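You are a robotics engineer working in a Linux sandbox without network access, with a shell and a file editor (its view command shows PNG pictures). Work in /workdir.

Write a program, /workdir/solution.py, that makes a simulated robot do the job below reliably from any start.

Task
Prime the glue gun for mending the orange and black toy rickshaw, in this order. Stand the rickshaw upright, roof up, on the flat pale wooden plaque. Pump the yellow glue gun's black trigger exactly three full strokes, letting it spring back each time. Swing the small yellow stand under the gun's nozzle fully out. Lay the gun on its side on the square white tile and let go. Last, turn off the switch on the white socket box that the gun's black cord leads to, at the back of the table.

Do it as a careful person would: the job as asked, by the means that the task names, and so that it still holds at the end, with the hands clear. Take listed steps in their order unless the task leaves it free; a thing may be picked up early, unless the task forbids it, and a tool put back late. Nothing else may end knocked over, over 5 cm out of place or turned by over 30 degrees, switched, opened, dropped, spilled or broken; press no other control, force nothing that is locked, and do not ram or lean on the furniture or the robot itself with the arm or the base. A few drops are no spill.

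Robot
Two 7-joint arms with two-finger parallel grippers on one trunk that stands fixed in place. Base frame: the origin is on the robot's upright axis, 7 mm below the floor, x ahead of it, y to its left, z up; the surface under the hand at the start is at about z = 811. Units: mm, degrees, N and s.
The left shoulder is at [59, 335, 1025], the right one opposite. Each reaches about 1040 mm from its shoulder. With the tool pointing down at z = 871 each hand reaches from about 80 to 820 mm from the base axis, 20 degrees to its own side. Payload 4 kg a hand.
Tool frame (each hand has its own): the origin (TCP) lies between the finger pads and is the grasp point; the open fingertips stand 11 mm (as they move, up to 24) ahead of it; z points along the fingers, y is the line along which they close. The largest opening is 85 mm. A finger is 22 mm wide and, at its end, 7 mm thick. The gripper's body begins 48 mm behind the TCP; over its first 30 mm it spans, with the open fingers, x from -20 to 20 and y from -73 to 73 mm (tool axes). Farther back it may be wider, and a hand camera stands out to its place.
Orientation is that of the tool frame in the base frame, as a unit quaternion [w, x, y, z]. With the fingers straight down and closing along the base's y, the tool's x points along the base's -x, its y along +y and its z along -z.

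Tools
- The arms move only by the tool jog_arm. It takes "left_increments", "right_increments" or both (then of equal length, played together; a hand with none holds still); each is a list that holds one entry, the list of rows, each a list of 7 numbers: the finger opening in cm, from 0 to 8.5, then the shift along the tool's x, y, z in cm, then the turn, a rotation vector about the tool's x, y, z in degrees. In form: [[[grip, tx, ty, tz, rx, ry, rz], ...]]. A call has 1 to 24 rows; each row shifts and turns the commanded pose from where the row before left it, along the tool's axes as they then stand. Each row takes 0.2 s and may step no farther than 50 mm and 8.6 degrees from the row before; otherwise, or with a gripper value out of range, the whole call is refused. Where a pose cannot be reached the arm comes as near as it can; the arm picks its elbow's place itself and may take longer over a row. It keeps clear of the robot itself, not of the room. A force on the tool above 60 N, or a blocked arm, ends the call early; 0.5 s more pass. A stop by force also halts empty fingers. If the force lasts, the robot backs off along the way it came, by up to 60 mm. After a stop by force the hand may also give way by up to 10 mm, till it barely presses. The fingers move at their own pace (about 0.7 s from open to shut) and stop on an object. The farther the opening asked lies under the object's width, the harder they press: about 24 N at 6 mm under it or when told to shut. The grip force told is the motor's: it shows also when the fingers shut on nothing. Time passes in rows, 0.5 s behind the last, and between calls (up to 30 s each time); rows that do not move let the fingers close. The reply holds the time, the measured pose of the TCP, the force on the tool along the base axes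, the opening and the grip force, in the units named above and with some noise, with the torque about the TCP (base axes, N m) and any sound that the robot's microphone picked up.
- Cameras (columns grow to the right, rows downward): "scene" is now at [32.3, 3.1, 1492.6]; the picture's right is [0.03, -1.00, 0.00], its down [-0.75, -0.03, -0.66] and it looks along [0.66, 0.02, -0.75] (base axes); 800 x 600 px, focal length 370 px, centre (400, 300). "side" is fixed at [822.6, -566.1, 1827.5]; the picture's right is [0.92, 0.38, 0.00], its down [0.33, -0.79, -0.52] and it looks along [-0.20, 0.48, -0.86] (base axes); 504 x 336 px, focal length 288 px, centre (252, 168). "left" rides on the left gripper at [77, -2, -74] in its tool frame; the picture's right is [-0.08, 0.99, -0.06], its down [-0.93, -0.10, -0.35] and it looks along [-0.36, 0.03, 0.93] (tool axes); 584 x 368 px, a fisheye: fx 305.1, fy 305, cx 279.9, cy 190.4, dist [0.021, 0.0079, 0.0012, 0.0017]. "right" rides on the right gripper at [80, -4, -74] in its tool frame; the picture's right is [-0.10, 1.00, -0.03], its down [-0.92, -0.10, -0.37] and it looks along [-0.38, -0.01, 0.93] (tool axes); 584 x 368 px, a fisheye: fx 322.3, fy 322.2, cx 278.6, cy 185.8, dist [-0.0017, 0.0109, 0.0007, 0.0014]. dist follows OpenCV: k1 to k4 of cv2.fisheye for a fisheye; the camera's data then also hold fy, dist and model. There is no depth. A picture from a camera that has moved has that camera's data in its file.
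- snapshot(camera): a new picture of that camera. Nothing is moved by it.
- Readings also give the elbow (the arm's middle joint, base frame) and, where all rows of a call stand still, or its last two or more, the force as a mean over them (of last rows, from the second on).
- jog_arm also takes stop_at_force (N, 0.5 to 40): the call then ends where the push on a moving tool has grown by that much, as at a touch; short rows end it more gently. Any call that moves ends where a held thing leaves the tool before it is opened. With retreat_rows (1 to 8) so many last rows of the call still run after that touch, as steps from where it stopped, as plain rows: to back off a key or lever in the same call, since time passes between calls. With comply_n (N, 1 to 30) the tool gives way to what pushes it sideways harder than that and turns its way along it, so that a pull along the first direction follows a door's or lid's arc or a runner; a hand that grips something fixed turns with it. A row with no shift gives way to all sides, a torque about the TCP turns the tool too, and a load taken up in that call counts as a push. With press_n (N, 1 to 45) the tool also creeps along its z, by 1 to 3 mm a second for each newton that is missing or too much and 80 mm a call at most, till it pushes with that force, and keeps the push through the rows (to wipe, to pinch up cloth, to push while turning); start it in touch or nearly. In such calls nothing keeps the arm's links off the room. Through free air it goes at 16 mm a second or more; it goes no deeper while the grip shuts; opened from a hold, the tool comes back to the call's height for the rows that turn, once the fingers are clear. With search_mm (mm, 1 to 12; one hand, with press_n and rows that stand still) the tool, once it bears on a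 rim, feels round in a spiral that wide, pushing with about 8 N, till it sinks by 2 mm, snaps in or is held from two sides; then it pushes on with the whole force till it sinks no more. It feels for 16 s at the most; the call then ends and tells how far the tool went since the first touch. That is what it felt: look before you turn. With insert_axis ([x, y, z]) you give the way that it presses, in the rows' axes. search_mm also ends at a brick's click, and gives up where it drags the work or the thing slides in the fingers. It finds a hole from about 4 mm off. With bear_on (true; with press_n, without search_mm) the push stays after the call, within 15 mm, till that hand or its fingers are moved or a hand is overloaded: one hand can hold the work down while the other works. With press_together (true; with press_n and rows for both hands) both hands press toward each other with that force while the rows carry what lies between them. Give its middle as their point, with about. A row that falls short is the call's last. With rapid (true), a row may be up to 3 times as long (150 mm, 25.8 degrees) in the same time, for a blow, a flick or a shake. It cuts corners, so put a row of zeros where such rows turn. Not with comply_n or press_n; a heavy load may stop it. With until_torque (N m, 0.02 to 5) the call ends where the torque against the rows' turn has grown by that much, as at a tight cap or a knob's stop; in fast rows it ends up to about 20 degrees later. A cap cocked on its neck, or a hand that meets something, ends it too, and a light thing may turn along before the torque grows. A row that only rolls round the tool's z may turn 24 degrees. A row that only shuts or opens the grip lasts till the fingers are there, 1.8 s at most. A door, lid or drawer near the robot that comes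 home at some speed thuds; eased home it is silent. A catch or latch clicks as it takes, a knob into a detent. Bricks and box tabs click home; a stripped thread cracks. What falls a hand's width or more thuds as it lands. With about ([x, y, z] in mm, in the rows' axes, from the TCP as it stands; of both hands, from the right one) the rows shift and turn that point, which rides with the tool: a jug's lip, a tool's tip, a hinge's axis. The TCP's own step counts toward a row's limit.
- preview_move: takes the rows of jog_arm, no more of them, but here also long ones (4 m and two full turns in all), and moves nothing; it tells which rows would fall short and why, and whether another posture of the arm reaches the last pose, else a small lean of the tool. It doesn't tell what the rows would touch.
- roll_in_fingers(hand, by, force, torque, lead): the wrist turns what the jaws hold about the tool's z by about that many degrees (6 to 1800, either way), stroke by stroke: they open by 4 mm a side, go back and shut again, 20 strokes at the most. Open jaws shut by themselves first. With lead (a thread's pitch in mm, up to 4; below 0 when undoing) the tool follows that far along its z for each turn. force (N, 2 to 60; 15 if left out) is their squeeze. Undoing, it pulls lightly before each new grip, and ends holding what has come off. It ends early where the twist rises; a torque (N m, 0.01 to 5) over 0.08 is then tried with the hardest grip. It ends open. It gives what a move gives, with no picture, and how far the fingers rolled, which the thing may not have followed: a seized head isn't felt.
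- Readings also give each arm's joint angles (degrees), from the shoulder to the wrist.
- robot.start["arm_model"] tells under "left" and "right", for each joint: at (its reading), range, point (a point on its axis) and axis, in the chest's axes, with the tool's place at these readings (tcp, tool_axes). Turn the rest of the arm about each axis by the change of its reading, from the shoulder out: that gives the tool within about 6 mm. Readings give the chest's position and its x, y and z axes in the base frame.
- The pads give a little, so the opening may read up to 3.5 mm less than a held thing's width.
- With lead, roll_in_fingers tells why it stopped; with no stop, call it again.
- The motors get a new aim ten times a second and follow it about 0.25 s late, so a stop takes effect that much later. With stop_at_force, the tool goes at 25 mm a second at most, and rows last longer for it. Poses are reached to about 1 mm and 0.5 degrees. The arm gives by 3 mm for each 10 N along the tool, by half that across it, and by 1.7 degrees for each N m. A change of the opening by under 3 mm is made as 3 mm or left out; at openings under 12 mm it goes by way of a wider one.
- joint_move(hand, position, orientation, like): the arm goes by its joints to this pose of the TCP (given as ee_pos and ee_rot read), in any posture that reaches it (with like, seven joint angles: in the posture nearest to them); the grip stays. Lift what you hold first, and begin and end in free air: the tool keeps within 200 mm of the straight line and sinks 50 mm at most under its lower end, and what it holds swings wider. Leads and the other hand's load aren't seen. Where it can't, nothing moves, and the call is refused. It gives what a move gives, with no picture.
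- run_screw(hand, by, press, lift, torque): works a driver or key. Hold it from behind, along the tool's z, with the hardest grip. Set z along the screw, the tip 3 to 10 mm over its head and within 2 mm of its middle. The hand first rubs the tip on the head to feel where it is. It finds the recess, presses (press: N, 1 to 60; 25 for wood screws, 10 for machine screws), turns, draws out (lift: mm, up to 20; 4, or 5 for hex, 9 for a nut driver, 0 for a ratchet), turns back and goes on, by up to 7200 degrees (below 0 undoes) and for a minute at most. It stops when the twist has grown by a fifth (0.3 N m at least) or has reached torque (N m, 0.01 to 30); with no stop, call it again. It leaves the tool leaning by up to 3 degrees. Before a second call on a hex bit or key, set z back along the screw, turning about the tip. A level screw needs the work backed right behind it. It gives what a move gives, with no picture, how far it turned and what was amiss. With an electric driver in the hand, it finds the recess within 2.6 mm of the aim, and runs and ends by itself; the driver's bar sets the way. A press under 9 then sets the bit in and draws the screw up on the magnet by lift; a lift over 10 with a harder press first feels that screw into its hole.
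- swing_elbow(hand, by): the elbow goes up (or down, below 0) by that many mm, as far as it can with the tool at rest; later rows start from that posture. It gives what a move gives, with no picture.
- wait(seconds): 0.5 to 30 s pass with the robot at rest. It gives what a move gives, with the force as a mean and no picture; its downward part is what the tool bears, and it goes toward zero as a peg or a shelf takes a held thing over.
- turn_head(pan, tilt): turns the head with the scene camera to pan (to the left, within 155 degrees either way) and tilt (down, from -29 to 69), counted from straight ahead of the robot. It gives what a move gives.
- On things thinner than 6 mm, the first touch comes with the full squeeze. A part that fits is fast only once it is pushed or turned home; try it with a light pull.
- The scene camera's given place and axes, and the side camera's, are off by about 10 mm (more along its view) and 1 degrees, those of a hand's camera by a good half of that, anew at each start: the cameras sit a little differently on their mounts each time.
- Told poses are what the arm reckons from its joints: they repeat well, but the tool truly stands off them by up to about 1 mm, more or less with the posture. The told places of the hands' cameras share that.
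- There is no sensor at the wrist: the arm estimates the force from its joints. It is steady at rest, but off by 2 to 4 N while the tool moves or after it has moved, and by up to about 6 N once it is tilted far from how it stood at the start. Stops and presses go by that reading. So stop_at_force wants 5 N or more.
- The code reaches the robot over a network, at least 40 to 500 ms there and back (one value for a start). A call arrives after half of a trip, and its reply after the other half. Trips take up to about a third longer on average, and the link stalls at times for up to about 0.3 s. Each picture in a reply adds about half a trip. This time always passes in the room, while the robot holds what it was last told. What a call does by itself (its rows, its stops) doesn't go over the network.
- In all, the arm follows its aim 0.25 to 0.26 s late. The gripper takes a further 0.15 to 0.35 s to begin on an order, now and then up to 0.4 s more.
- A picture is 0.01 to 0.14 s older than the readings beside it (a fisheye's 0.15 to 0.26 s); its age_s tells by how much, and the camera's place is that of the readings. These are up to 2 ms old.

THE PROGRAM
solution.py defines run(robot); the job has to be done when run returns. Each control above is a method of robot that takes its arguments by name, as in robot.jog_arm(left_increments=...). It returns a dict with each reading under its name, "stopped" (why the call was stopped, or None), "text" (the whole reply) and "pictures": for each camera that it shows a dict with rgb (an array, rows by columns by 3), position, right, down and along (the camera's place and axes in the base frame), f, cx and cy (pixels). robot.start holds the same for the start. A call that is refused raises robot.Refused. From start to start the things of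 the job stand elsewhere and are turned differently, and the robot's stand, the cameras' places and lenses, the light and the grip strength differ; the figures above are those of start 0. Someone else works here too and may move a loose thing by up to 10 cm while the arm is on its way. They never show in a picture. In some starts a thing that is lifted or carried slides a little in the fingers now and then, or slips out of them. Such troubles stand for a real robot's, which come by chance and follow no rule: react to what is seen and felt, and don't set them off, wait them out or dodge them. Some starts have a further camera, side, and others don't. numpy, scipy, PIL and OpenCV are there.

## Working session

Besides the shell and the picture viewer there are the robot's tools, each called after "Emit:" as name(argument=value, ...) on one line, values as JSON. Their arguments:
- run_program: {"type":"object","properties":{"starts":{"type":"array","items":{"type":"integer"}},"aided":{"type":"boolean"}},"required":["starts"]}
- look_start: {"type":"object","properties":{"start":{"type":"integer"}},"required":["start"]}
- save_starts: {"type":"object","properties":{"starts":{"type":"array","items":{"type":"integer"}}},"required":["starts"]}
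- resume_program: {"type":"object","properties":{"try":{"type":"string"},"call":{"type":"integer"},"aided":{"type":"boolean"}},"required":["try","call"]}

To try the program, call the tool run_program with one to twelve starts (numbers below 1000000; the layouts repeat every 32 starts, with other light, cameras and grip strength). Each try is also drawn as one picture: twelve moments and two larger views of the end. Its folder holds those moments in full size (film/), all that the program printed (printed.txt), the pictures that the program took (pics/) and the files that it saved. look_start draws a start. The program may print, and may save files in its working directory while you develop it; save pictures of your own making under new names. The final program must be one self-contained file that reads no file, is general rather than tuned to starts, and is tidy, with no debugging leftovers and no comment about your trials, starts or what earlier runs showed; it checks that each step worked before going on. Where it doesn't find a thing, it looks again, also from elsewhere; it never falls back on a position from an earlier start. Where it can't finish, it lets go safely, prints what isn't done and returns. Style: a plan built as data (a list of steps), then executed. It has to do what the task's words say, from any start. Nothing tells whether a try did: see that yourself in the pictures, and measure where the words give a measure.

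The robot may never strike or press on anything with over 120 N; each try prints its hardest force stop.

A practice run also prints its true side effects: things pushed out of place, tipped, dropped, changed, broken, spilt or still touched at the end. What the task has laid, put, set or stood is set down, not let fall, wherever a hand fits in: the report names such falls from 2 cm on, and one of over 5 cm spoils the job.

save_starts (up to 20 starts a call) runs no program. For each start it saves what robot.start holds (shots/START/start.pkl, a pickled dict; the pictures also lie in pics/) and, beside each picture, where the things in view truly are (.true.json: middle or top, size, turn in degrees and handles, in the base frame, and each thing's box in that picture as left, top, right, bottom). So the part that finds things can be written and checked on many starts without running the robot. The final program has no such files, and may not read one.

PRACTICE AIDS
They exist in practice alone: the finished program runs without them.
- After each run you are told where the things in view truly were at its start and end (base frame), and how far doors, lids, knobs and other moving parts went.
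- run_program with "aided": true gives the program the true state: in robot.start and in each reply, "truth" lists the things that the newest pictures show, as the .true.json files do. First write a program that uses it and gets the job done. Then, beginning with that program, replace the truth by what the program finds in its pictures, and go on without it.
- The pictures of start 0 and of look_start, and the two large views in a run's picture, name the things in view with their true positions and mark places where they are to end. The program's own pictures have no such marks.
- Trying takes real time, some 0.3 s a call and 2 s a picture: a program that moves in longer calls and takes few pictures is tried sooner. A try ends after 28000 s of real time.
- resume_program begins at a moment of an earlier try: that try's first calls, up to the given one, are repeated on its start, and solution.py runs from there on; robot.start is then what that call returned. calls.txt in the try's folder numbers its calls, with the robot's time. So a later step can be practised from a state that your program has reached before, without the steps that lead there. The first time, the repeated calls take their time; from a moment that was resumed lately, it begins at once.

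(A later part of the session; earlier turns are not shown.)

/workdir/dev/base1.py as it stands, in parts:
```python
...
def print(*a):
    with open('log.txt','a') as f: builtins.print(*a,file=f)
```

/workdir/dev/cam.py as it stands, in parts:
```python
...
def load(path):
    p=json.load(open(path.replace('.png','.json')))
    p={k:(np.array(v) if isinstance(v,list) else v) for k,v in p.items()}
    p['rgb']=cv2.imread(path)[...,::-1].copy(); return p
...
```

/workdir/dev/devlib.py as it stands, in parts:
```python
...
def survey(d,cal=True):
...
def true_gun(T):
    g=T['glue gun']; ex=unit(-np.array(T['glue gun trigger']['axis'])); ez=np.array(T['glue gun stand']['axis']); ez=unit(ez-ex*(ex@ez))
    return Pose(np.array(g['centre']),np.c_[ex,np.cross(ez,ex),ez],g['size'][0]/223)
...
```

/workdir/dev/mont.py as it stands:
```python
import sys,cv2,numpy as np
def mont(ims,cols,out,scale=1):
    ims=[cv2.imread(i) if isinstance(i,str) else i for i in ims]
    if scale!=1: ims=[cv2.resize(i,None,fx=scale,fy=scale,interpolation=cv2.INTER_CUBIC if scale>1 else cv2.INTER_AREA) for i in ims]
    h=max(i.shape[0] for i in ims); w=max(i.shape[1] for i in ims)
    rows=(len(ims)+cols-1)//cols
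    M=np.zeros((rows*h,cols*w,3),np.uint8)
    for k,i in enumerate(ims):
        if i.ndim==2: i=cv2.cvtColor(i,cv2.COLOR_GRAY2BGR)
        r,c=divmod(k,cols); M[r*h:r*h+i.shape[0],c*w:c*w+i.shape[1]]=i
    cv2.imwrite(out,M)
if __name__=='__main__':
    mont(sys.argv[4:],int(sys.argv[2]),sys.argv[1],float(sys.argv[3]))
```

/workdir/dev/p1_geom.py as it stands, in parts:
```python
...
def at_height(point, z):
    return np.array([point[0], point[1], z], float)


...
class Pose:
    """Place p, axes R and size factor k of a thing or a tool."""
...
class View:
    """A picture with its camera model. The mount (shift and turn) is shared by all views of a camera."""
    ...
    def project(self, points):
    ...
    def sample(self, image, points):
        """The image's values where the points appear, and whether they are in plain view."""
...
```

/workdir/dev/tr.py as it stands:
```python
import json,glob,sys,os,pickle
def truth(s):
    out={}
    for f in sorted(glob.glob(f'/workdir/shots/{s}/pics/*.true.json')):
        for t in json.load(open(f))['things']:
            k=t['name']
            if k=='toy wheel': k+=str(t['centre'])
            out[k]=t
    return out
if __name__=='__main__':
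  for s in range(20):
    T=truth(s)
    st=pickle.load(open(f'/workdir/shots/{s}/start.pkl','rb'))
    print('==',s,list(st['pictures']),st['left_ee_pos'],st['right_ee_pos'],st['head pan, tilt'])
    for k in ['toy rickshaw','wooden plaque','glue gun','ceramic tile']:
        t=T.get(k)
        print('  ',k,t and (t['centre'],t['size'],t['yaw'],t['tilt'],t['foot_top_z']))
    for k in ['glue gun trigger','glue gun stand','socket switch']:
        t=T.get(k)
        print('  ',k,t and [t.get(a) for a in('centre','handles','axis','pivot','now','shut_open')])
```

View /tmp/m.png

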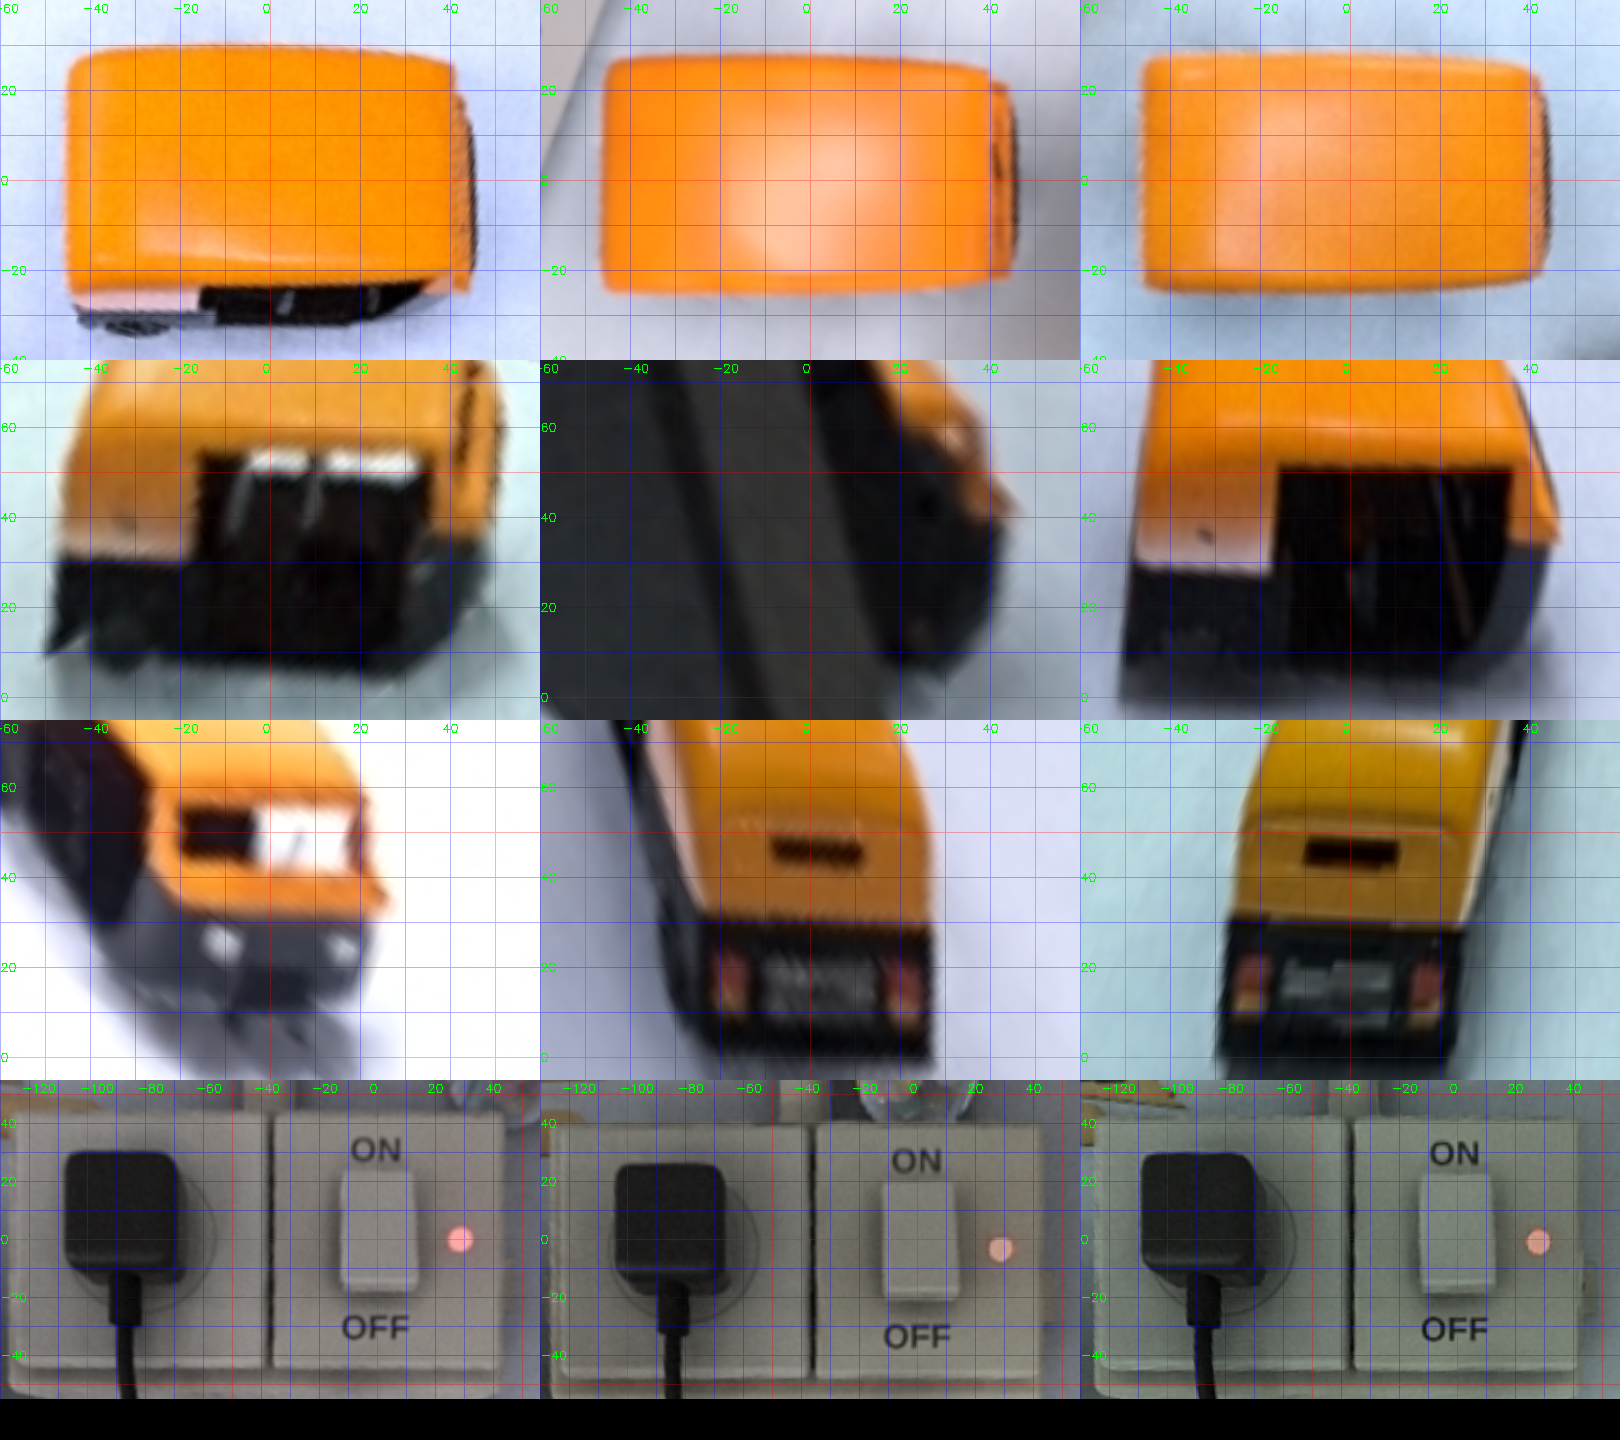

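```bash
cd /workdir; cat > /tmp/b.py <<'E'
exec(open('/workdir/dev/devlib.py').read())
from tr import truth
def wb(rgb):
    p=rgb[::3,::3].reshape(-1,3).astype(np.float32); mx=p.max(1); mn=p.min(1)
    ok=(mn>0.6*mx)&(mx<248)&(mx>60); q=p[ok]; q=q[q[:,2]>=np.percentile(q[:,2],70)]
    w=np.median(q,0); return w
R={k:[] for k in('gun','rick','plaque','tile','table','saucer')}
def add(v,T,tag):
    g=true_gun(T); w=wb(v.rgb); im=v.rgb.astype(np.float32)/w*w.mean()/255
    hsv=cv2.cvtColor(cv2.GaussianBlur(im,(0,0),0.8),cv2.COLOR_RGB2HSV); hsv[...,2]*=255/w.mean()
    pts={'gun':g.at([30,-58,14]),'rick':np.array(T['toy rickshaw']['centre'])+[0,0,30],'plaque':np.array(T['wooden plaque']['centre']),'tile':np.array(T['ceramic tile']['centre']),'table':at_height(g.at([-20,-140,0]),g.p[2]-23)}
    for k,p in pts.items():
        u=v.project(p).astype(int)
        if not(20<u[0]<v.rgb.shape[1]-20 and 20<u[1]<v.rgb.shape[0]-20): continue
        r=12 if k in('gun','rick') else 6
        q=hsv[u[1]-r:u[1]+r,u[0]-r:u[0]+r].reshape(-1,3)
        if k in('gun','rick'): q=q[(q[:,1]>.45)&(q[:,2]>.3)&(q[:,0]>15)&(q[:,0]<80)]
        else: q=q[q[:,2]>.45]
        if len(q)>100: R[k].append((*np.median(q,0),tag))
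for s in range(22):
    st=pickle.load(open(f'/workdir/shots/{s}/start.pkl','rb')); T=truth(s)
    for c in('scene','left','right'): add(View(c,st['pictures'][c],np.zeros(6)),T,f'{s}{c[0]}')
tips=[]
for d in sorted(glob.glob('/workdir/runs/007*')):
    V,T,M,tz=survey(d)
    for v in V:
        if v.tag!='start': add(v,T,d[-2:]+v.camera[0]+'v')
    for h in('left','right'):
        U=[v for v in V if v.camera==h and v.tag=='view']; v=U[0]; P=Pose(*v.hand)
        im=np.mean([u.rgb.max(2) for u in U[1:5]],0).astype(np.float32); row=[]
        for sg in(-1,1):
            t=np.arange(-6,6.01,.1); a,b=np.meshgrid(t,np.arange(-1.5,1.6,.5))
            pr=v.sample(im,P.at(np.stack([a*0+11,sg*(46+b),9+a],-1)))[0].mean(0); z=9+t[np.argmax(ndimage.gaussian_filter1d(pr,4,order=1))]
            pr=v.sample(im,P.at(np.stack([a*0+11,sg*(49+a*.6),z-3.5+b],-1)))[0].mean(0); y=49+.6*t[np.argmax(ndimage.gaussian_filter1d(pr,6,order=1))]
            row+=[y,z]
        tips.append(row+[v.width])
print(np.array(tips).T); print(np.mean(tips,0))
for k,r in R.items():
    a=np.array([x[:3] for x in r]); print(k,len(a))
    if len(a):
      for i,n in enumerate('HSV'):
        o=np.argsort(a[:,i]); m=100 if i else 1; print('   ',n,np.percentile(a[:,i],[0,5,25,50,75,95,100])*m,[r[j][3] for j in o[:3]],[r[j][3] for j in o[-3:]])
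E
python3 /tmp/b.py
```

```text
[[48.6 48.9 48.3 47.9 47.8 48.5 48.5 48.2 48.  48.3 47.7 48. ]
 [10.6 10.7  8.8  9.2  6.4  7.9  8.2  8.7  8.5  8.1  6.7  7. ]
 [48.7 48.4 48.7 49.1 48.5 48.9 48.9 48.8 49.5 48.9 49.6 49.1]
 [10.5 11.   8.7  9.1  6.3  7.8  8.5  8.8  8.5  8.1  7.1  7.6]
 [85.  85.  85.2 85.2 85.3 85.3 85.2 85.2 85.2 85.2 85.2 85.2]]
[48.2  8.4 48.9  8.5 85.2]
gun 108
    H [39.2 40.  42.5 44.2 45.8 47.8 54.7] ['11s', '2s', '4s'] ['10rv', '10r', '13s']
    S [67.6 71.8 83.6 87.7 91.8 97.8 99.3] ['10r', '10rv', '19r'] ['3r', '1l', '14l']
    V [ 68.8  86.7  98.  103.  110.1 121.6 139.9] ['19r', '13rv', '17rv'] ['13sv', '19sv', '19s']
rick 82
    H [25.1 25.9 30.4 32.3 35.3 42.5 49.1] ['17lv', '17lv', '13lv'] ['9s', '13s', '13sv']
    S [47.7 54.9 77.1 87.1 94.6 99.5 99.8] ['13lv', '17lv', '19lv'] ['10lv', '20l', '0l']
    V [ 81.8 104.  114.9 119.7 131.5 150.9 163.1] ['19lv', '1l', '1r'] ['17sv', '19sv', '11s']
plaque 66
    H [20.6 31.7 33.6 35.4 36.7 44.9 74.9] ['10lv', '17l', '17lv'] ['13sv', '13s', '9s']
    S [17.4 22.2 33.8 36.9 40.3 43.4 50.4] ['10lv', '13s', '9s'] ['17rv', '20s', '1s']
    V [ 71.7  87.7  97.9 105.8 117.7 132.7 153.2] ['19lv', '19l', 't2lv'] ['19sv', '17sv', '11s']
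tile 67
    H [  5.3  32.1  35.8  39.1  53.7 211.8 334.3] ['8r', '19l', '19lv'] ['8l', '13sv', '18l']
    S [ 0.6  1.8  4.6  8.7 10.7 12.5 15. ] ['13sv', '14s', '5s'] ['13l', 't8rv', '13rv']
    V [ 80.6  91.7 100.6 112.1 126.2 137.  153.9] ['0l', '3l', '19l'] ['19sv', '17sv', '11s']
table 117
    H [ 14.7  31.3 204.4 214.1 222.8 266.4 308.7] ['1l', 't2rv', '10rv'] ['13rv', '17rv', '17rv']
    S [ 0.3  0.7  1.4  2.8  4.7 12.2 17.7] ['16r', '1r', '13r'] ['8s', 't8sv', '8l']
    V [ 61.9  70.5  84.1  90.2 105.1 129.6 150.9] ['t8rv', 't8rv', '17rv'] ['10s', '10sv', '11s']
saucer 0
```

```bash
cd /workdir; ls . dev runs; wc -l dev/*.py
```

```text
.:
dev
pics
runs
shots
solution.py
start0

dev:
base0.py
base1.py
cam.py
devlib.py
mont.py
p1_geom.py
tr.py

runs:
003_start0
004_start0
005_start0
005_start1
005_start12
005_start32
005_start4
005_start7
006_start0
006_start1
006_start7
007_start10
007_start13
007_start17
007_start19
007_start2
007_start8
   43 dev/base0.py
   66 dev/base1.py
   31 dev/cam.py
   26 dev/devlib.py
   13 dev/mont.py
  252 dev/p1_geom.py
   20 dev/tr.py
  451 total
```

```bash
cd /workdir && ls && ls dev runs && cat dev/p1_geom.py
```

```text
dev
pics
runs
shots
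solution.py
start0
dev:
base0.py
base1.py
cam.py
devlib.py
mont.py
p1_geom.py
tr.py

runs:
003_start0
004_start0
005_start0
005_start1
005_start12
005_start32
005_start4
005_start7
006_start0
006_start1
006_start7
007_start10
007_start13
007_start17
007_start19
007_start2
007_start8
"""Prime the glue gun: rickshaw on the plaque, three trigger strokes, stand out, gun on the tile, socket off.

Lengths are in mm and angles in degrees. Shapes are given at a nominal size; the size
of the things at hand is measured in the pictures.
"""
from dataclasses import dataclass, replace

import cv2
import numpy as np
from scipy import ndimage
from scipy.optimize import least_squares
from scipy.spatial.transform import Rotation

UP = np.array([0.0, 0.0, 1.0])
FINGERS_DOWN = np.diag([1.0, -1.0, -1.0])
PAPER = 1.0  # most features of the table top lie on the newspaper, this far above it


class Trouble(Exception):
    """A step could not be done."""


# ---------------------------------------------------------------- geometry

def rot(vector):
    return Rotation.from_rotvec(vector, degrees=True).as_matrix()


def rotvec(matrix):
    return Rotation.from_matrix(matrix).as_rotvec(degrees=True)


def rot_z(angle):
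    return rot([0, 0, angle])


def unit(v):
    v = np.asarray(v, float)
    return v / np.maximum(np.linalg.norm(v, axis=-1, keepdims=True), 1e-9)


def length(v):
    return float(np.linalg.norm(v))


def wrap(angle, period=360):
    return (angle + period / 2) % period - period / 2


def azimuth(v):
    return float(np.degrees(np.arctan2(v[1], v[0])))


def toward(angle):
    return np.array([np.cos(np.radians(angle)), np.sin(np.radians(angle)), 0.0])


def between(a, b):
    return float(np.degrees(np.arccos(np.clip(unit(a) @ unit(b), -1, 1))))


def at_height(point, z):
    return np.array([point[0], point[1], z], float)


@dataclass
class Pose:
    """Place p, axes R and size factor k of a thing or a tool."""
    p: np.ndarray
    R: np.ndarray
    k: float = 1.0

    @property
    def yaw(self):
        return azimuth(self.R[:, 0])

    def at(self, local):
        return self.p + self.k * np.asarray(local, float) @ self.R.T

    def local(self, points):
        return (np.asarray(points, float) - self.p) @ self.R / self.k

    def shifted(self, by):
        return replace(self, p=self.p + by)

    def backed(self, by):
        return self.shifted(-by * self.R[:, 2])

    def carried(self, old, new):
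        """Where this pose goes when it rides along from the pose old to the pose new."""
        turn = new.R @ old.R.T
        return replace(self, p=new.p + turn @ (self.p - old.p), R=turn @ self.R)


# ---------------------------------------------------------------- cameras

class View:
    """A picture with its camera model. The mount (shift and turn) is shared by all views of a camera."""

    def __init__(self, camera, picture, mount):
        self.camera = camera
        self.mount = mount
        self.rgb = np.ascontiguousarray(picture["rgb"], dtype=np.uint8)
        self.told = Pose(np.array(picture["position"], float),
                         Rotation.from_matrix(np.column_stack([picture[a] for a in ("right", "down", "along")])).as_matrix())
        self.focal = np.array([picture["f"], picture.get("fy", picture["f"])], float)
        self.centre = np.array([picture["cx"], picture["cy"]], float)
        self.fisheye = picture.get("model") == "fisheye"
        self.dist = np.array(picture["dist"], float) if self.fisheye else None
        self.hidden = np.zeros(self.rgb.shape[:2], bool)

    @property
    def eye(self):
        return self.told.at(self.mount[:3])

    @property
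    def axes(self):
        return self.told.R @ rot(self.mount[3:])

    def _bend(self, angle):
        return np.polyval([*self.dist[3::-1], 1.0], angle * angle)

    def project(self, points):
        local = (np.asarray(points, float) - self.eye) @ self.axes
        if self.fisheye:
            radius = np.hypot(local[..., 0], local[..., 1]) + 1e-9
            angle = np.arctan2(radius, local[..., 2])
            gain = angle * self._bend(np.minimum(angle, 1.3)) / radius
        else:
            gain = 1 / np.maximum(local[..., 2], 1.0)
        return self.centre + self.focal * local[..., :2] * gain[..., None]

    def bearings(self, pixels):
        """Unit rays in the camera's own axes."""
        xy = (np.asarray(pixels, float) - self.centre) / self.focal
        radius = np.linalg.norm(xy, axis=-1, keepdims=True) + 1e-9
        if not self.fisheye:
            return unit(np.concatenate([xy, np.ones_like(radius)], -1))
        angle = radius
        for _ in range(8):
            angle = radius / self._bend(np.minimum(angle, 1.3))
        return np.concatenate([xy / radius * np.sin(angle), np.cos(angle)], -1)

    def rays(self, pixels):
        return self.bearings(pixels) @ self.axes.T

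    def on_level(self, pixels, z):
        rays = self.rays(pixels)
        return self.eye + rays * (z - self.eye[2]) / np.minimum(rays[..., 2:], -0.05)

    def sample(self, image, points):
        """The image's values where the points appear, and whether they are in plain view."""
        pixels = self.project(points).astype(np.float32)
        flat = pixels.reshape(-1, pixels.shape[-2], 2)
        values = cv2.remap(image, flat, None, cv2.INTER_LINEAR, borderMode=cv2.BORDER_REPLICATE)
        seen = cv2.remap((~self.hidden).astype(np.uint8), flat, None, cv2.INTER_NEAREST)
        return values.reshape(pixels.shape[:-1] + image.shape[2:]), seen.reshape(pixels.shape[:-1]) > 0


def level_grid(middle, half, step):
    """Points of a level square; rows run along y and columns along x."""
    ticks = np.arange(-half, half + step / 2, step)
    x, y = np.meshgrid(ticks, ticks)
    return middle + np.stack([x, y, np.zeros_like(x)], -1)


def crossing(eye_a, rays_a, eye_b, rays_b):
    """Where pairs of rays pass each other, and by how much they miss."""
    normal = np.cross(rays_a, rays_b)
    square = np.maximum((normal * normal).sum(-1), 1e-9)
    base = eye_b - eye_a
    depth = (np.cross(base, rays_b) * normal).sum(-1) / square
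    return eye_a + depth[..., None] * rays_a, (base * normal).sum(-1) / np.sqrt(square)


def landmarks(view, middle):
    """Bearings and descriptors of features, found in the picture redrawn as from straight above."""
    step = float(np.clip(0.8 * length(view.eye - middle) / view.focal[0], 0.7, 1.6))
    half = 380
    grey, seen = view.sample(cv2.cvtColor(view.rgb, cv2.COLOR_RGB2GRAY), level_grid(middle, half, step))
    grey = cv2.createCLAHE(2.0, (4, 4)).apply(grey)
    mask = cv2.erode(seen.astype(np.uint8), np.ones((13, 13), np.uint8))
    spots, descriptors = cv2.SIFT_create(1500, contrastThreshold=0.025).detectAndCompute(grey, mask)
    if len(spots) < 8:
        return None
    points = middle + np.array([[s.pt[0] * step - half, s.pt[1] * step - half, 0] for s in spots])
    return unit((points - view.eye) @ view.axes), descriptors, np.array([s.angle for s in spots])


def match_landmarks(views, middle):
    """Pairs of sightings of one feature: the two view numbers and the two bearings of each."""
    marks = [landmarks(view, middle) for view in views]
    found = []
    for i, j in zip(*np.triu_indices(len(views), 1)):
        if marks[i] is None or marks[j] is None:
            continue
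        pairs = [(m.queryIdx, m.trainIdx) for m, n in cv2.BFMatcher().knnMatch(marks[i][1], marks[j][1], 2)
                 if m.distance < 0.75 * n.distance]
        if len(pairs) < 5:
            continue
        a, b = np.array(pairs).T
        points, miss = crossing(views[i].eye, marks[i][0][a] @ views[i].axes.T,
                                views[j].eye, marks[j][0][b] @ views[j].axes.T)
        good = (abs(wrap(marks[i][2][a] - marks[j][2][b])) < 20) & (abs(miss) < 40) & (abs(points[:, 2] - middle[2]) < 200)
        found += [(i, j, marks[i][0][m], marks[j][0][n]) for m, n in np.array(pairs)[good][::1 + good.sum() // 120]]
    if len(found) < 60:
        raise Trouble("too little detail in the pictures to find the table")
    return [np.array(column) for column in zip(*found)]


def calibrate(views, middle):
    """Adjust the camera mounts till all views agree, and return the height of the table top."""
    first, second, bearing_a, bearing_b = match_landmarks(views, middle)
    names = sorted({view.camera for view in views})
    owner = [names.index(view.camera) for view in views]
    spread = np.array([[8, 8, 18, 0.8, 0.8, 0.8] if name == "scene" else [4, 4, 10, 0.5, 0.5, 0.5] for name in names]
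                      + [[0.4, 0.4, 0.4, 0.06, 0.06, 0.06]] * len(views))
    places = np.array([view.told.p for view in views])
    axes = np.array([view.told.R for view in views])

    def sightings(x):
        change = x[1:].reshape(-1, 6) * spread
        change = change[owner] + change[len(names):]
        eyes = places + np.einsum("nij,nj->ni", axes, change[:, :3])
        turned = axes @ rot(change[:, 3:])
        return (eyes[first], np.einsum("nij,nj->ni", turned[first], bearing_a),
                eyes[second], np.einsum("nij,nj->ni", turned[second], bearing_b))

    distance = np.linalg.norm(places - middle, axis=1)
    noise = np.hypot(distance[first], distance[second]) / 700

    def residuals(x, tolerance, on_table):
        eye_a, rays_a, eye_b, rays_b = sightings(x)
        points, miss = crossing(eye_a, rays_a, eye_b, rays_b)
        rise = (points[:, 2] - x[0]) / np.hypot(noise / (np.linalg.norm(rays_a - rays_b, axis=1) + 1e-3), 1.5)
        errors = np.concatenate([miss / noise, rise[on_table]]) / tolerance
        return np.concatenate([np.sign(errors) * np.sqrt(np.log1p(errors ** 2)), x[1:]])

    x = np.zeros(1 + spread.size)
    for tolerance in (8, 2):
        x = least_squares(residuals, x, args=(tolerance, []), max_nfev=12).x
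    for _ in range(2):
        points, miss = crossing(*sightings(x))
        heights = points[abs(miss) < 2 * noise, 2]
        x[0] = heights[np.argmax((abs(heights[:, None] - heights[::3]) < 2).sum(1))]
        on_table = (abs(points[:, 2] - x[0]) < 5) & (abs(miss) < 2 * noise)
        x = least_squares(residuals, x, args=(1, on_table), max_nfev=12).x
    for view, number in zip(views, owner):
        view.mount[:] = x[1:].reshape(-1, 6)[number] * spread[number]
    note("calibrate", len(first), on_table.sum(), np.bincount(np.r_[first, second]), np.median(abs(miss / noise)))  # DEV
    return float(x[0]) - PAPER
```

```bash
cd /workdir && cat dev/devlib.py dev/base1.py dev/tr.py dev/cam.py && cat solution.py | tail -90
```

```text
import sys,glob,pickle,time,os
sys.path.insert(0,'/workdir/dev')
import numpy as np, cv2
np.set_printoptions(precision=1,suppress=True,linewidth=170)
from mont import mont
from cam import grid
VERB=[False]
def note(*a):
    if VERB[0]: print('   ',*a)
for f in sorted(glob.glob('/workdir/dev/p[0-9]_*.py')): exec(compile(open(f).read(),f,'exec'))
def survey(d,cal=True):
    D=pickle.load(open(d+'/shots.pkl','rb'))
    M={c:np.zeros(6) for c in('left','right','scene','side')}
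    tz=None
    if cal: M,tz=pickle.load(open(d+'/cal.pkl','rb'))
    V=[]
    for s in D['shots']:
        v=View(s['cam'],s,M[s['cam']]); v.tag=s['tag']; v.hand=s['hand']; v.width=s['width']; V.append(v)
    return V,D['truth'],M,tz
def true_gun(T):
    g=T['glue gun']; ex=unit(-np.array(T['glue gun trigger']['axis'])); ez=np.array(T['glue gun stand']['axis']); ez=unit(ez-ex*(ex@ez))
    return Pose(np.array(g['centre']),np.c_[ex,np.cross(ez,ex),ez],g['size'][0]/223)
def rectv(v,P,xr,yr,res,z=0,g=True,step=10):
    xs=np.arange(xr[0],xr[1],1/res); ys=np.arange(yr[1],yr[0],-1/res); X,Y=np.meshgrid(xs,ys)
    im,seen=v.sample(v.rgb,P.at(np.stack([X,Y,X*0+z],-1))); im=im[...,::-1].copy(); im[~seen]//=2
    return grid(im,xr,yr,res,step) if g else im
import numpy as np, cv2, pickle, time
from scipy.spatial.transform import Rotation as Rot
def quat_R(q): return Rot.from_quat([q[1],q[2],q[3],q[0]]).as_matrix()
def rot(v): return Rot.from_rotvec(v,degrees=True).as_matrix()
def rotvec(R): return Rot.from_matrix(R).as_rotvec(degrees=True)
def Rz(d): return rot([0,0,d])
def unit(v): v=np.array(v,float); return v/np.linalg.norm(v)
def wrap(a): return (a+180)%360-180
def azim(v): return np.degrees(np.arctan2(v[1],v[0]))
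def dirv(a): return np.array([np.cos(np.radians(a)),np.sin(np.radians(a)),0])
UP=np.array([0,0,1.]); FLIP=np.diag([1.,-1,-1])
SH={'left':np.array([60,335,1025.]),'right':np.array([60,-335,1025.])}
def lean_vec(a):
    ax=np.cross(-UP,a); s=np.linalg.norm(ax)
    return ax/max(s,1e-9)*np.degrees(np.arctan2(s,-a[2]))
def tool(psi,lean=0,az=0): return rot(np.cross(-UP,dirv(az))*lean)@Rz(psi)@FLIP
def split(R):
    l=lean_vec(R[:,2]); return azim((rot(-l)@R)[:,0]),l
def reach(h,p,R): return np.linalg.norm(p-310*R[:,2]-SH[h])
class B:
    def __init__(s,robot):
        s.r=robot; s.last=robot.start; s.grip={h:min(85,s.last[h+'_width']) for h in('left','right')}; s.n=0; s.truth={}
        s.tr(robot.start)
    def tr(s,r):
        for t in r.get('truth') or []: s.truth[t['name']]=t
    def pose(s,h): return np.array(s.last[h+'_ee_pos'],float),quat_R(s.last[h+'_ee_rot'])
    def move(s,h,p=None,R=None,grip=None,step=40,ang=8,still=0,tag='',**kw):
        p0,R0=s.pose(h); p=p0 if p is None else np.array(p,float)
        if R is None: R=R0
        if grip is not None: s.grip[h]=grip
        a0,l0=split(R0); a1,l1=split(R)
        q7=s.last[h+'_joint angles'][6]*(-1 if h=='left' else 1)
        m=azim(p0-SH[h])+q7; a0=m+wrap(a0-m)
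        m=azim(p-SH[h]); a1=a0+wrap(a1-a0) if abs(wrap(a1-a0))<5 else m+wrap(a1-m)
        n=max(1,int(np.ceil(max(np.linalg.norm(p-p0)/step,(abs(a1-a0)+np.linalg.norm(l1-l0))/ang))))
        rows=[];Rc=R0
        for i in range(1,n+1):
            Rn=rot(l0+(l1-l0)*i/n)@Rz(a0+(a1-a0)*i/n)@FLIP
            rows.append([s.grip[h]/10,*(Rc.T@(p-p0)/n/10),*rotvec(Rc.T@Rn)]); Rc=Rn
        rows+=[[s.grip[h]/10,0,0,0,0,0,0]]*still
        for i in range(0,len(rows),24):
            s.last=s.r.jog_arm(**{h+'_increments':[[[round(float(x),5) for x in r] for r in rows[i:i+24]]]},**kw)
            if s.last['stopped']: print('STOP',s.last['stopped']); break
        q,Q=s.pose(h); s.tr(s.last)
        if tag is None: return s.last
        ex=[l for l in s.last['text'].split('\n') if not l.startswith(('left_','right_','chest','head','time','left joints','right joints'))]
        print(tag,h,p.round(1),'err',(q-p).round(1),round(np.linalg.norm(rotvec(Q.T@R)),1),'F',s.last[h+'_ft_force'],'w',s.last[h+'_width'],s.last[h+'_grip_force'],'t',s.last['time'],'reach',round(reach(h,p,R)),[round(x) for x in s.last[h+'_joint angles']],ex or '')
        return s.last
    def snap(s,c):
        r=s.r.snapshot(camera=c); s.tr(r); return r['pictures'][c]
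    def gun(s):
        T=s.truth; g=T['glue gun']
        ex=unit(-np.array(T['glue gun trigger']['axis'])); ez=np.array(T['glue gun stand']['axis']); ez=unit(ez-ex*(ex@ez))
        return np.array(g['centre']),np.c_[ex,np.cross(ez,ex),ez],g['size'][0]/223

    def rows(s,h,rows,**kw):
        s.last=s.r.jog_arm(**{h+'_increments':[[[round(float(x),5) for x in r] for r in rows]]},**kw); s.tr(s.last); s.grip[h]=rows[-1][0]*10
        return s.last
    def info(s,h,tag):
        T=s.truth; r=s.last
        ex=[l for l in r['text'].split('\n') if not l.startswith(('left_','right_','chest','head','time','left joints','right joints','stops so'))]
        print(tag,'t',r['time'],'w',r[h+'_width'],r[h+'_grip_force'],'F',r[h+'_ft_force'],'trig',T['glue gun trigger']['now'],'stand',T['glue gun stand']['now'],'gun',T['glue gun']['centre'],T['glue gun']['yaw'],T['glue gun']['tilt'],ex or '')
def tipz(w): return 11+np.sqrt(57.15**2-(w/2-4.9)**2)-43.04
import builtins
def print(*a):
    with open('log.txt','a') as f: builtins.print(*a,file=f)
import json,glob,sys,os,pickle
def truth(s):
    out={}
    for f in sorted(glob.glob(f'/workdir/shots/{s}/pics/*.true.json')):
        for t in json.load(open(f))['things']:
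            k=t['name']
            if k=='toy wheel': k+=str(t['centre'])
            out[k]=t
    return out
if __name__=='__main__':
  for s in range(20):
    T=truth(s)
    st=pickle.load(open(f'/workdir/shots/{s}/start.pkl','rb'))
    print('==',s,list(st['pictures']),st['left_ee_pos'],st['right_ee_pos'],st['head pan, tilt'])
    for k in ['toy rickshaw','wooden plaque','glue gun','ceramic tile']:
        t=T.get(k)
        print('  ',k,t and (t['centre'],t['size'],t['yaw'],t['tilt'],t['foot_top_z']))
    for k in ['glue gun trigger','glue gun stand','socket switch']:
        t=T.get(k)
        print('  ',k,t and [t.get(a) for a in('centre','handles','axis','pivot','now','shut_open')])
import numpy as np, cv2, json, pickle
def load(path):
    p=json.load(open(path.replace('.png','.json')))
    p={k:(np.array(v) if isinstance(v,list) else v) for k,v in p.items()}
    p['rgb']=cv2.imread(path)[...,::-1].copy(); return p
def project(pic,P):
    d=np.asarray(P,float)-pic['position']
    x,y,z=d@pic['right'],d@pic['down'],d@pic['along']
    if pic.get('model')=='fisheye':
        r=np.hypot(x,y)+1e-9; t=np.arctan2(r,z); k=pic['dist']; t2=t*t
        s=t*(1+t2*(k[0]+t2*(k[1]+t2*(k[2]+t2*k[3]))))/r
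    else: s=1/np.maximum(z,1e-3)
    return np.stack([pic['cx']+pic['f']*x*s,pic['cy']+pic.get('fy',pic['f'])*y*s],-1)
def rect(pic,o,ex,ey,xr,yr,res):
    xs=np.arange(xr[0],xr[1],1/res); ys=np.arange(yr[1],yr[0],-1/res)
    X,Y=np.meshgrid(xs,ys)
    P=np.array(o)+X[...,None]*ex+Y[...,None]*ey
    uv=project(pic,P).astype(np.float32)
    return cv2.remap(pic['rgb'],uv[...,0],uv[...,1],cv2.INTER_CUBIC)[...,::-1].copy()
def grid(im,xr,yr,res,step=10):
    o=im.copy()
    for x in range(int(np.ceil(xr[0]/step))*step,int(xr[1]),step):
        u=int((x-xr[0])*res); cv2.line(o,(u,0),(u,im.shape[0]),(255,0,0) if x%50 else (0,0,255),1)
    for y in range(int(np.ceil(yr[0]/step))*step,int(yr[1]),step):
        v=int((yr[1]-y)*res); cv2.line(o,(0,v),(im.shape[1],v),(255,0,0) if y%50 else (0,0,255),1)
    o=cv2.addWeighted(im,.7,o,.3,0)
    for x in range(int(np.ceil(xr[0]/step/2))*step*2,int(xr[1]),step*2):
        cv2.putText(o,str(x),(int((x-xr[0])*res)-8,12),0,.4,(0,255,0),1)
    for y in range(int(np.ceil(yr[0]/step/2))*step*2,int(yr[1]),step*2):
        cv2.putText(o,str(y),(0,int((yr[1]-y)*res)+4),0,.4,(0,255,0),1)
    return o
def wrap(a): return (a+180)%360-180
def azim(v): return np.degrees(np.arctan2(v[1],v[0]))
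def dirv(a): return np.array([np.cos(np.radians(a)),np.sin(np.radians(a)),0])
UP=np.array([0,0,1.]); FLIP=np.diag([1.,-1,-1])
SH={'left':np.array([60,335,1025.]),'right':np.array([60,-335,1025.])}
def lean_vec(a):
    ax=np.cross(-UP,a); s=np.linalg.norm(ax)
    return ax/max(s,1e-9)*np.degrees(np.arctan2(s,-a[2]))
def tool(psi,lean=0,az=0): return rot(np.cross(-UP,dirv(az))*lean)@Rz(psi)@FLIP
def split(R):
    l=lean_vec(R[:,2]); return azim((rot(-l)@R)[:,0]),l
def reach(h,p,R): return np.linalg.norm(p-310*R[:,2]-SH[h])
class B:
    def __init__(s,robot):
        s.r=robot; s.last=robot.start; s.grip={h:min(85,s.last[h+'_width']) for h in('left','right')}; s.n=0; s.truth={}
        s.tr(robot.start)
    def tr(s,r):
        for t in r.get('truth') or []: s.truth[t['name']]=t
    def pose(s,h): return np.array(s.last[h+'_ee_pos'],float),quat_R(s.last[h+'_ee_rot'])
    def move(s,h,p=None,R=None,grip=None,step=40,ang=8,still=0,tag='',**kw):
        p0,R0=s.pose(h); p=p0 if p is None else np.array(p,float)
        if R is None: R=R0
        if grip is not None: s.grip[h]=grip
        a0,l0=split(R0); a1,l1=split(R)
        q7=s.last[h+'_joint angles'][6]*(-1 if h=='left' else 1)
        m=azim(p0-SH[h])+q7; a0=m+wrap(a0-m)
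        m=azim(p-SH[h]); a1=a0+wrap(a1-a0) if abs(wrap(a1-a0))<5 else m+wrap(a1-m)
        n=max(1,int(np.ceil(max(np.linalg.norm(p-p0)/step,(abs(a1-a0)+np.linalg.norm(l1-l0))/ang))))
        rows=[];Rc=R0
        for i in range(1,n+1):
            Rn=rot(l0+(l1-l0)*i/n)@Rz(a0+(a1-a0)*i/n)@FLIP
            rows.append([s.grip[h]/10,*(Rc.T@(p-p0)/n/10),*rotvec(Rc.T@Rn)]); Rc=Rn
        rows+=[[s.grip[h]/10,0,0,0,0,0,0]]*still
        for i in range(0,len(rows),24):
            s.last=s.r.jog_arm(**{h+'_increments':[[[round(float(x),5) for x in r] for r in rows[i:i+24]]]},**kw)
            if s.last['stopped']: print('STOP',s.last['stopped']); break
        q,Q=s.pose(h); s.tr(s.last)
        if tag is None: return s.last
        ex=[l for l in s.last['text'].split('\n') if not l.startswith(('left_','right_','chest','head','time','left joints','right joints'))]
        print(tag,h,p.round(1),'err',(q-p).round(1),round(np.linalg.norm(rotvec(Q.T@R)),1),'F',s.last[h+'_ft_force'],'w',s.last[h+'_width'],s.last[h+'_grip_force'],'t',s.last['time'],'reach',round(reach(h,p,R)),[round(x) for x in s.last[h+'_joint angles']],ex or '')
        return s.last
    def snap(s,c):
        r=s.r.snapshot(camera=c); s.tr(r); return r['pictures'][c]
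    def gun(s):
        T=s.truth; g=T['glue gun']
        ex=unit(-np.array(T['glue gun trigger']['axis'])); ez=np.array(T['glue gun stand']['axis']); ez=unit(ez-ex*(ex@ez))
        return np.array(g['centre']),np.c_[ex,np.cross(ez,ex),ez],g['size'][0]/223

    def rows(s,h,rows,**kw):
        s.last=s.r.jog_arm(**{h+'_increments':[[[round(float(x),5) for x in r] for r in rows]]},**kw); s.tr(s.last); s.grip[h]=rows[-1][0]*10
        return s.last
    def info(s,h,tag):
        T=s.truth; r=s.last
        ex=[l for l in r['text'].split('\n') if not l.startswith(('left_','right_','chest','head','time','left joints','right joints','stops so'))]
        print(tag,'t',r['time'],'w',r[h+'_width'],r[h+'_grip_force'],'F',r[h+'_ft_force'],'trig',T['glue gun trigger']['now'],'stand',T['glue gun stand']['now'],'gun',T['glue gun']['centre'],T['glue gun']['yaw'],T['glue gun']['tilt'],ex or '')
def tipz(w): return 11+np.sqrt(57.15**2-(w/2-4.9)**2)-43.04
import builtins
def print(*a):
    with open('log.txt','a') as f: builtins.print(*a,file=f)
def run(robot):
    b=B(robot); shots=[]
    def shot(c,tag):
        pic=b.snap(c); shots.append(dict(pic,cam=c,tag=tag,hand=b.pose(c) if c in SH else None,width=b.last.get(c+'_width')))
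    for c,pic in robot.start['pictures'].items(): shots.append(dict(pic,cam=c,tag='start',hand=b.pose(c) if c in SH else None,width=b.last.get(c+'_width')))
    def view(h,target,dist,turn,lean,side=0):
        az=azim(target-SH[h]); 
        for extra in range(0,50,3):
            R=tool(az+turn,lean+extra,az+side*lean/(lean+extra+1e-6))
            p=target-R@(np.array([78,-3,-74])+dist*unit([-0.27,0,0.96]))
            if reach(h,p,R)<690: break
        b.move(h,p,R,still=1); shot(h,'view')
    b.move('left',[330,560,1120],tool(-30,10,30)); b.move('right',[330,-520,1120],tool(30,10,-30))
    b.last=robot.turn_head(pan=5,tilt=50); shot('scene','clear')
    c,G,k=b.gun(); Y=Rz(azim(G[:,0]))
    view('left',c+Y@[-250,330,0],330,0,15)
    view('left',c+Y@[0,130,0],330,-75,15)
    view('left',c+Y@[0,130,0],300,0,35)
    view('left',c+Y@[0,130,0],330,75,15)
    view('left',c+Y@[0,60,0],230,0,10)
    view('left',np.array(b.truth['toy rickshaw']['centre']),220,0,20)
    b.move('left',[330,560,1120],tool(-30,10,30))
    view('right',c+Y@[-300,-20,0],330,0,15)
    view('right',c+Y@[0,50,0],330,75,15)
    view('right',c+Y@[0,50,0],300,0,35)
    view('right',c+Y@[0,50,0],330,-75,15)
    view('right',c+Y@[0,0,0],230,0,10)
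    s=np.array(b.truth['socket switch']['centre'])
    view('right',s+[0,30,0],300,0,40)
    view('right',s+[0,30,0],190,0,40)
    pickle.dump(dict(shots=shots,truth=b.truth),open('shots.pkl','wb'))
```

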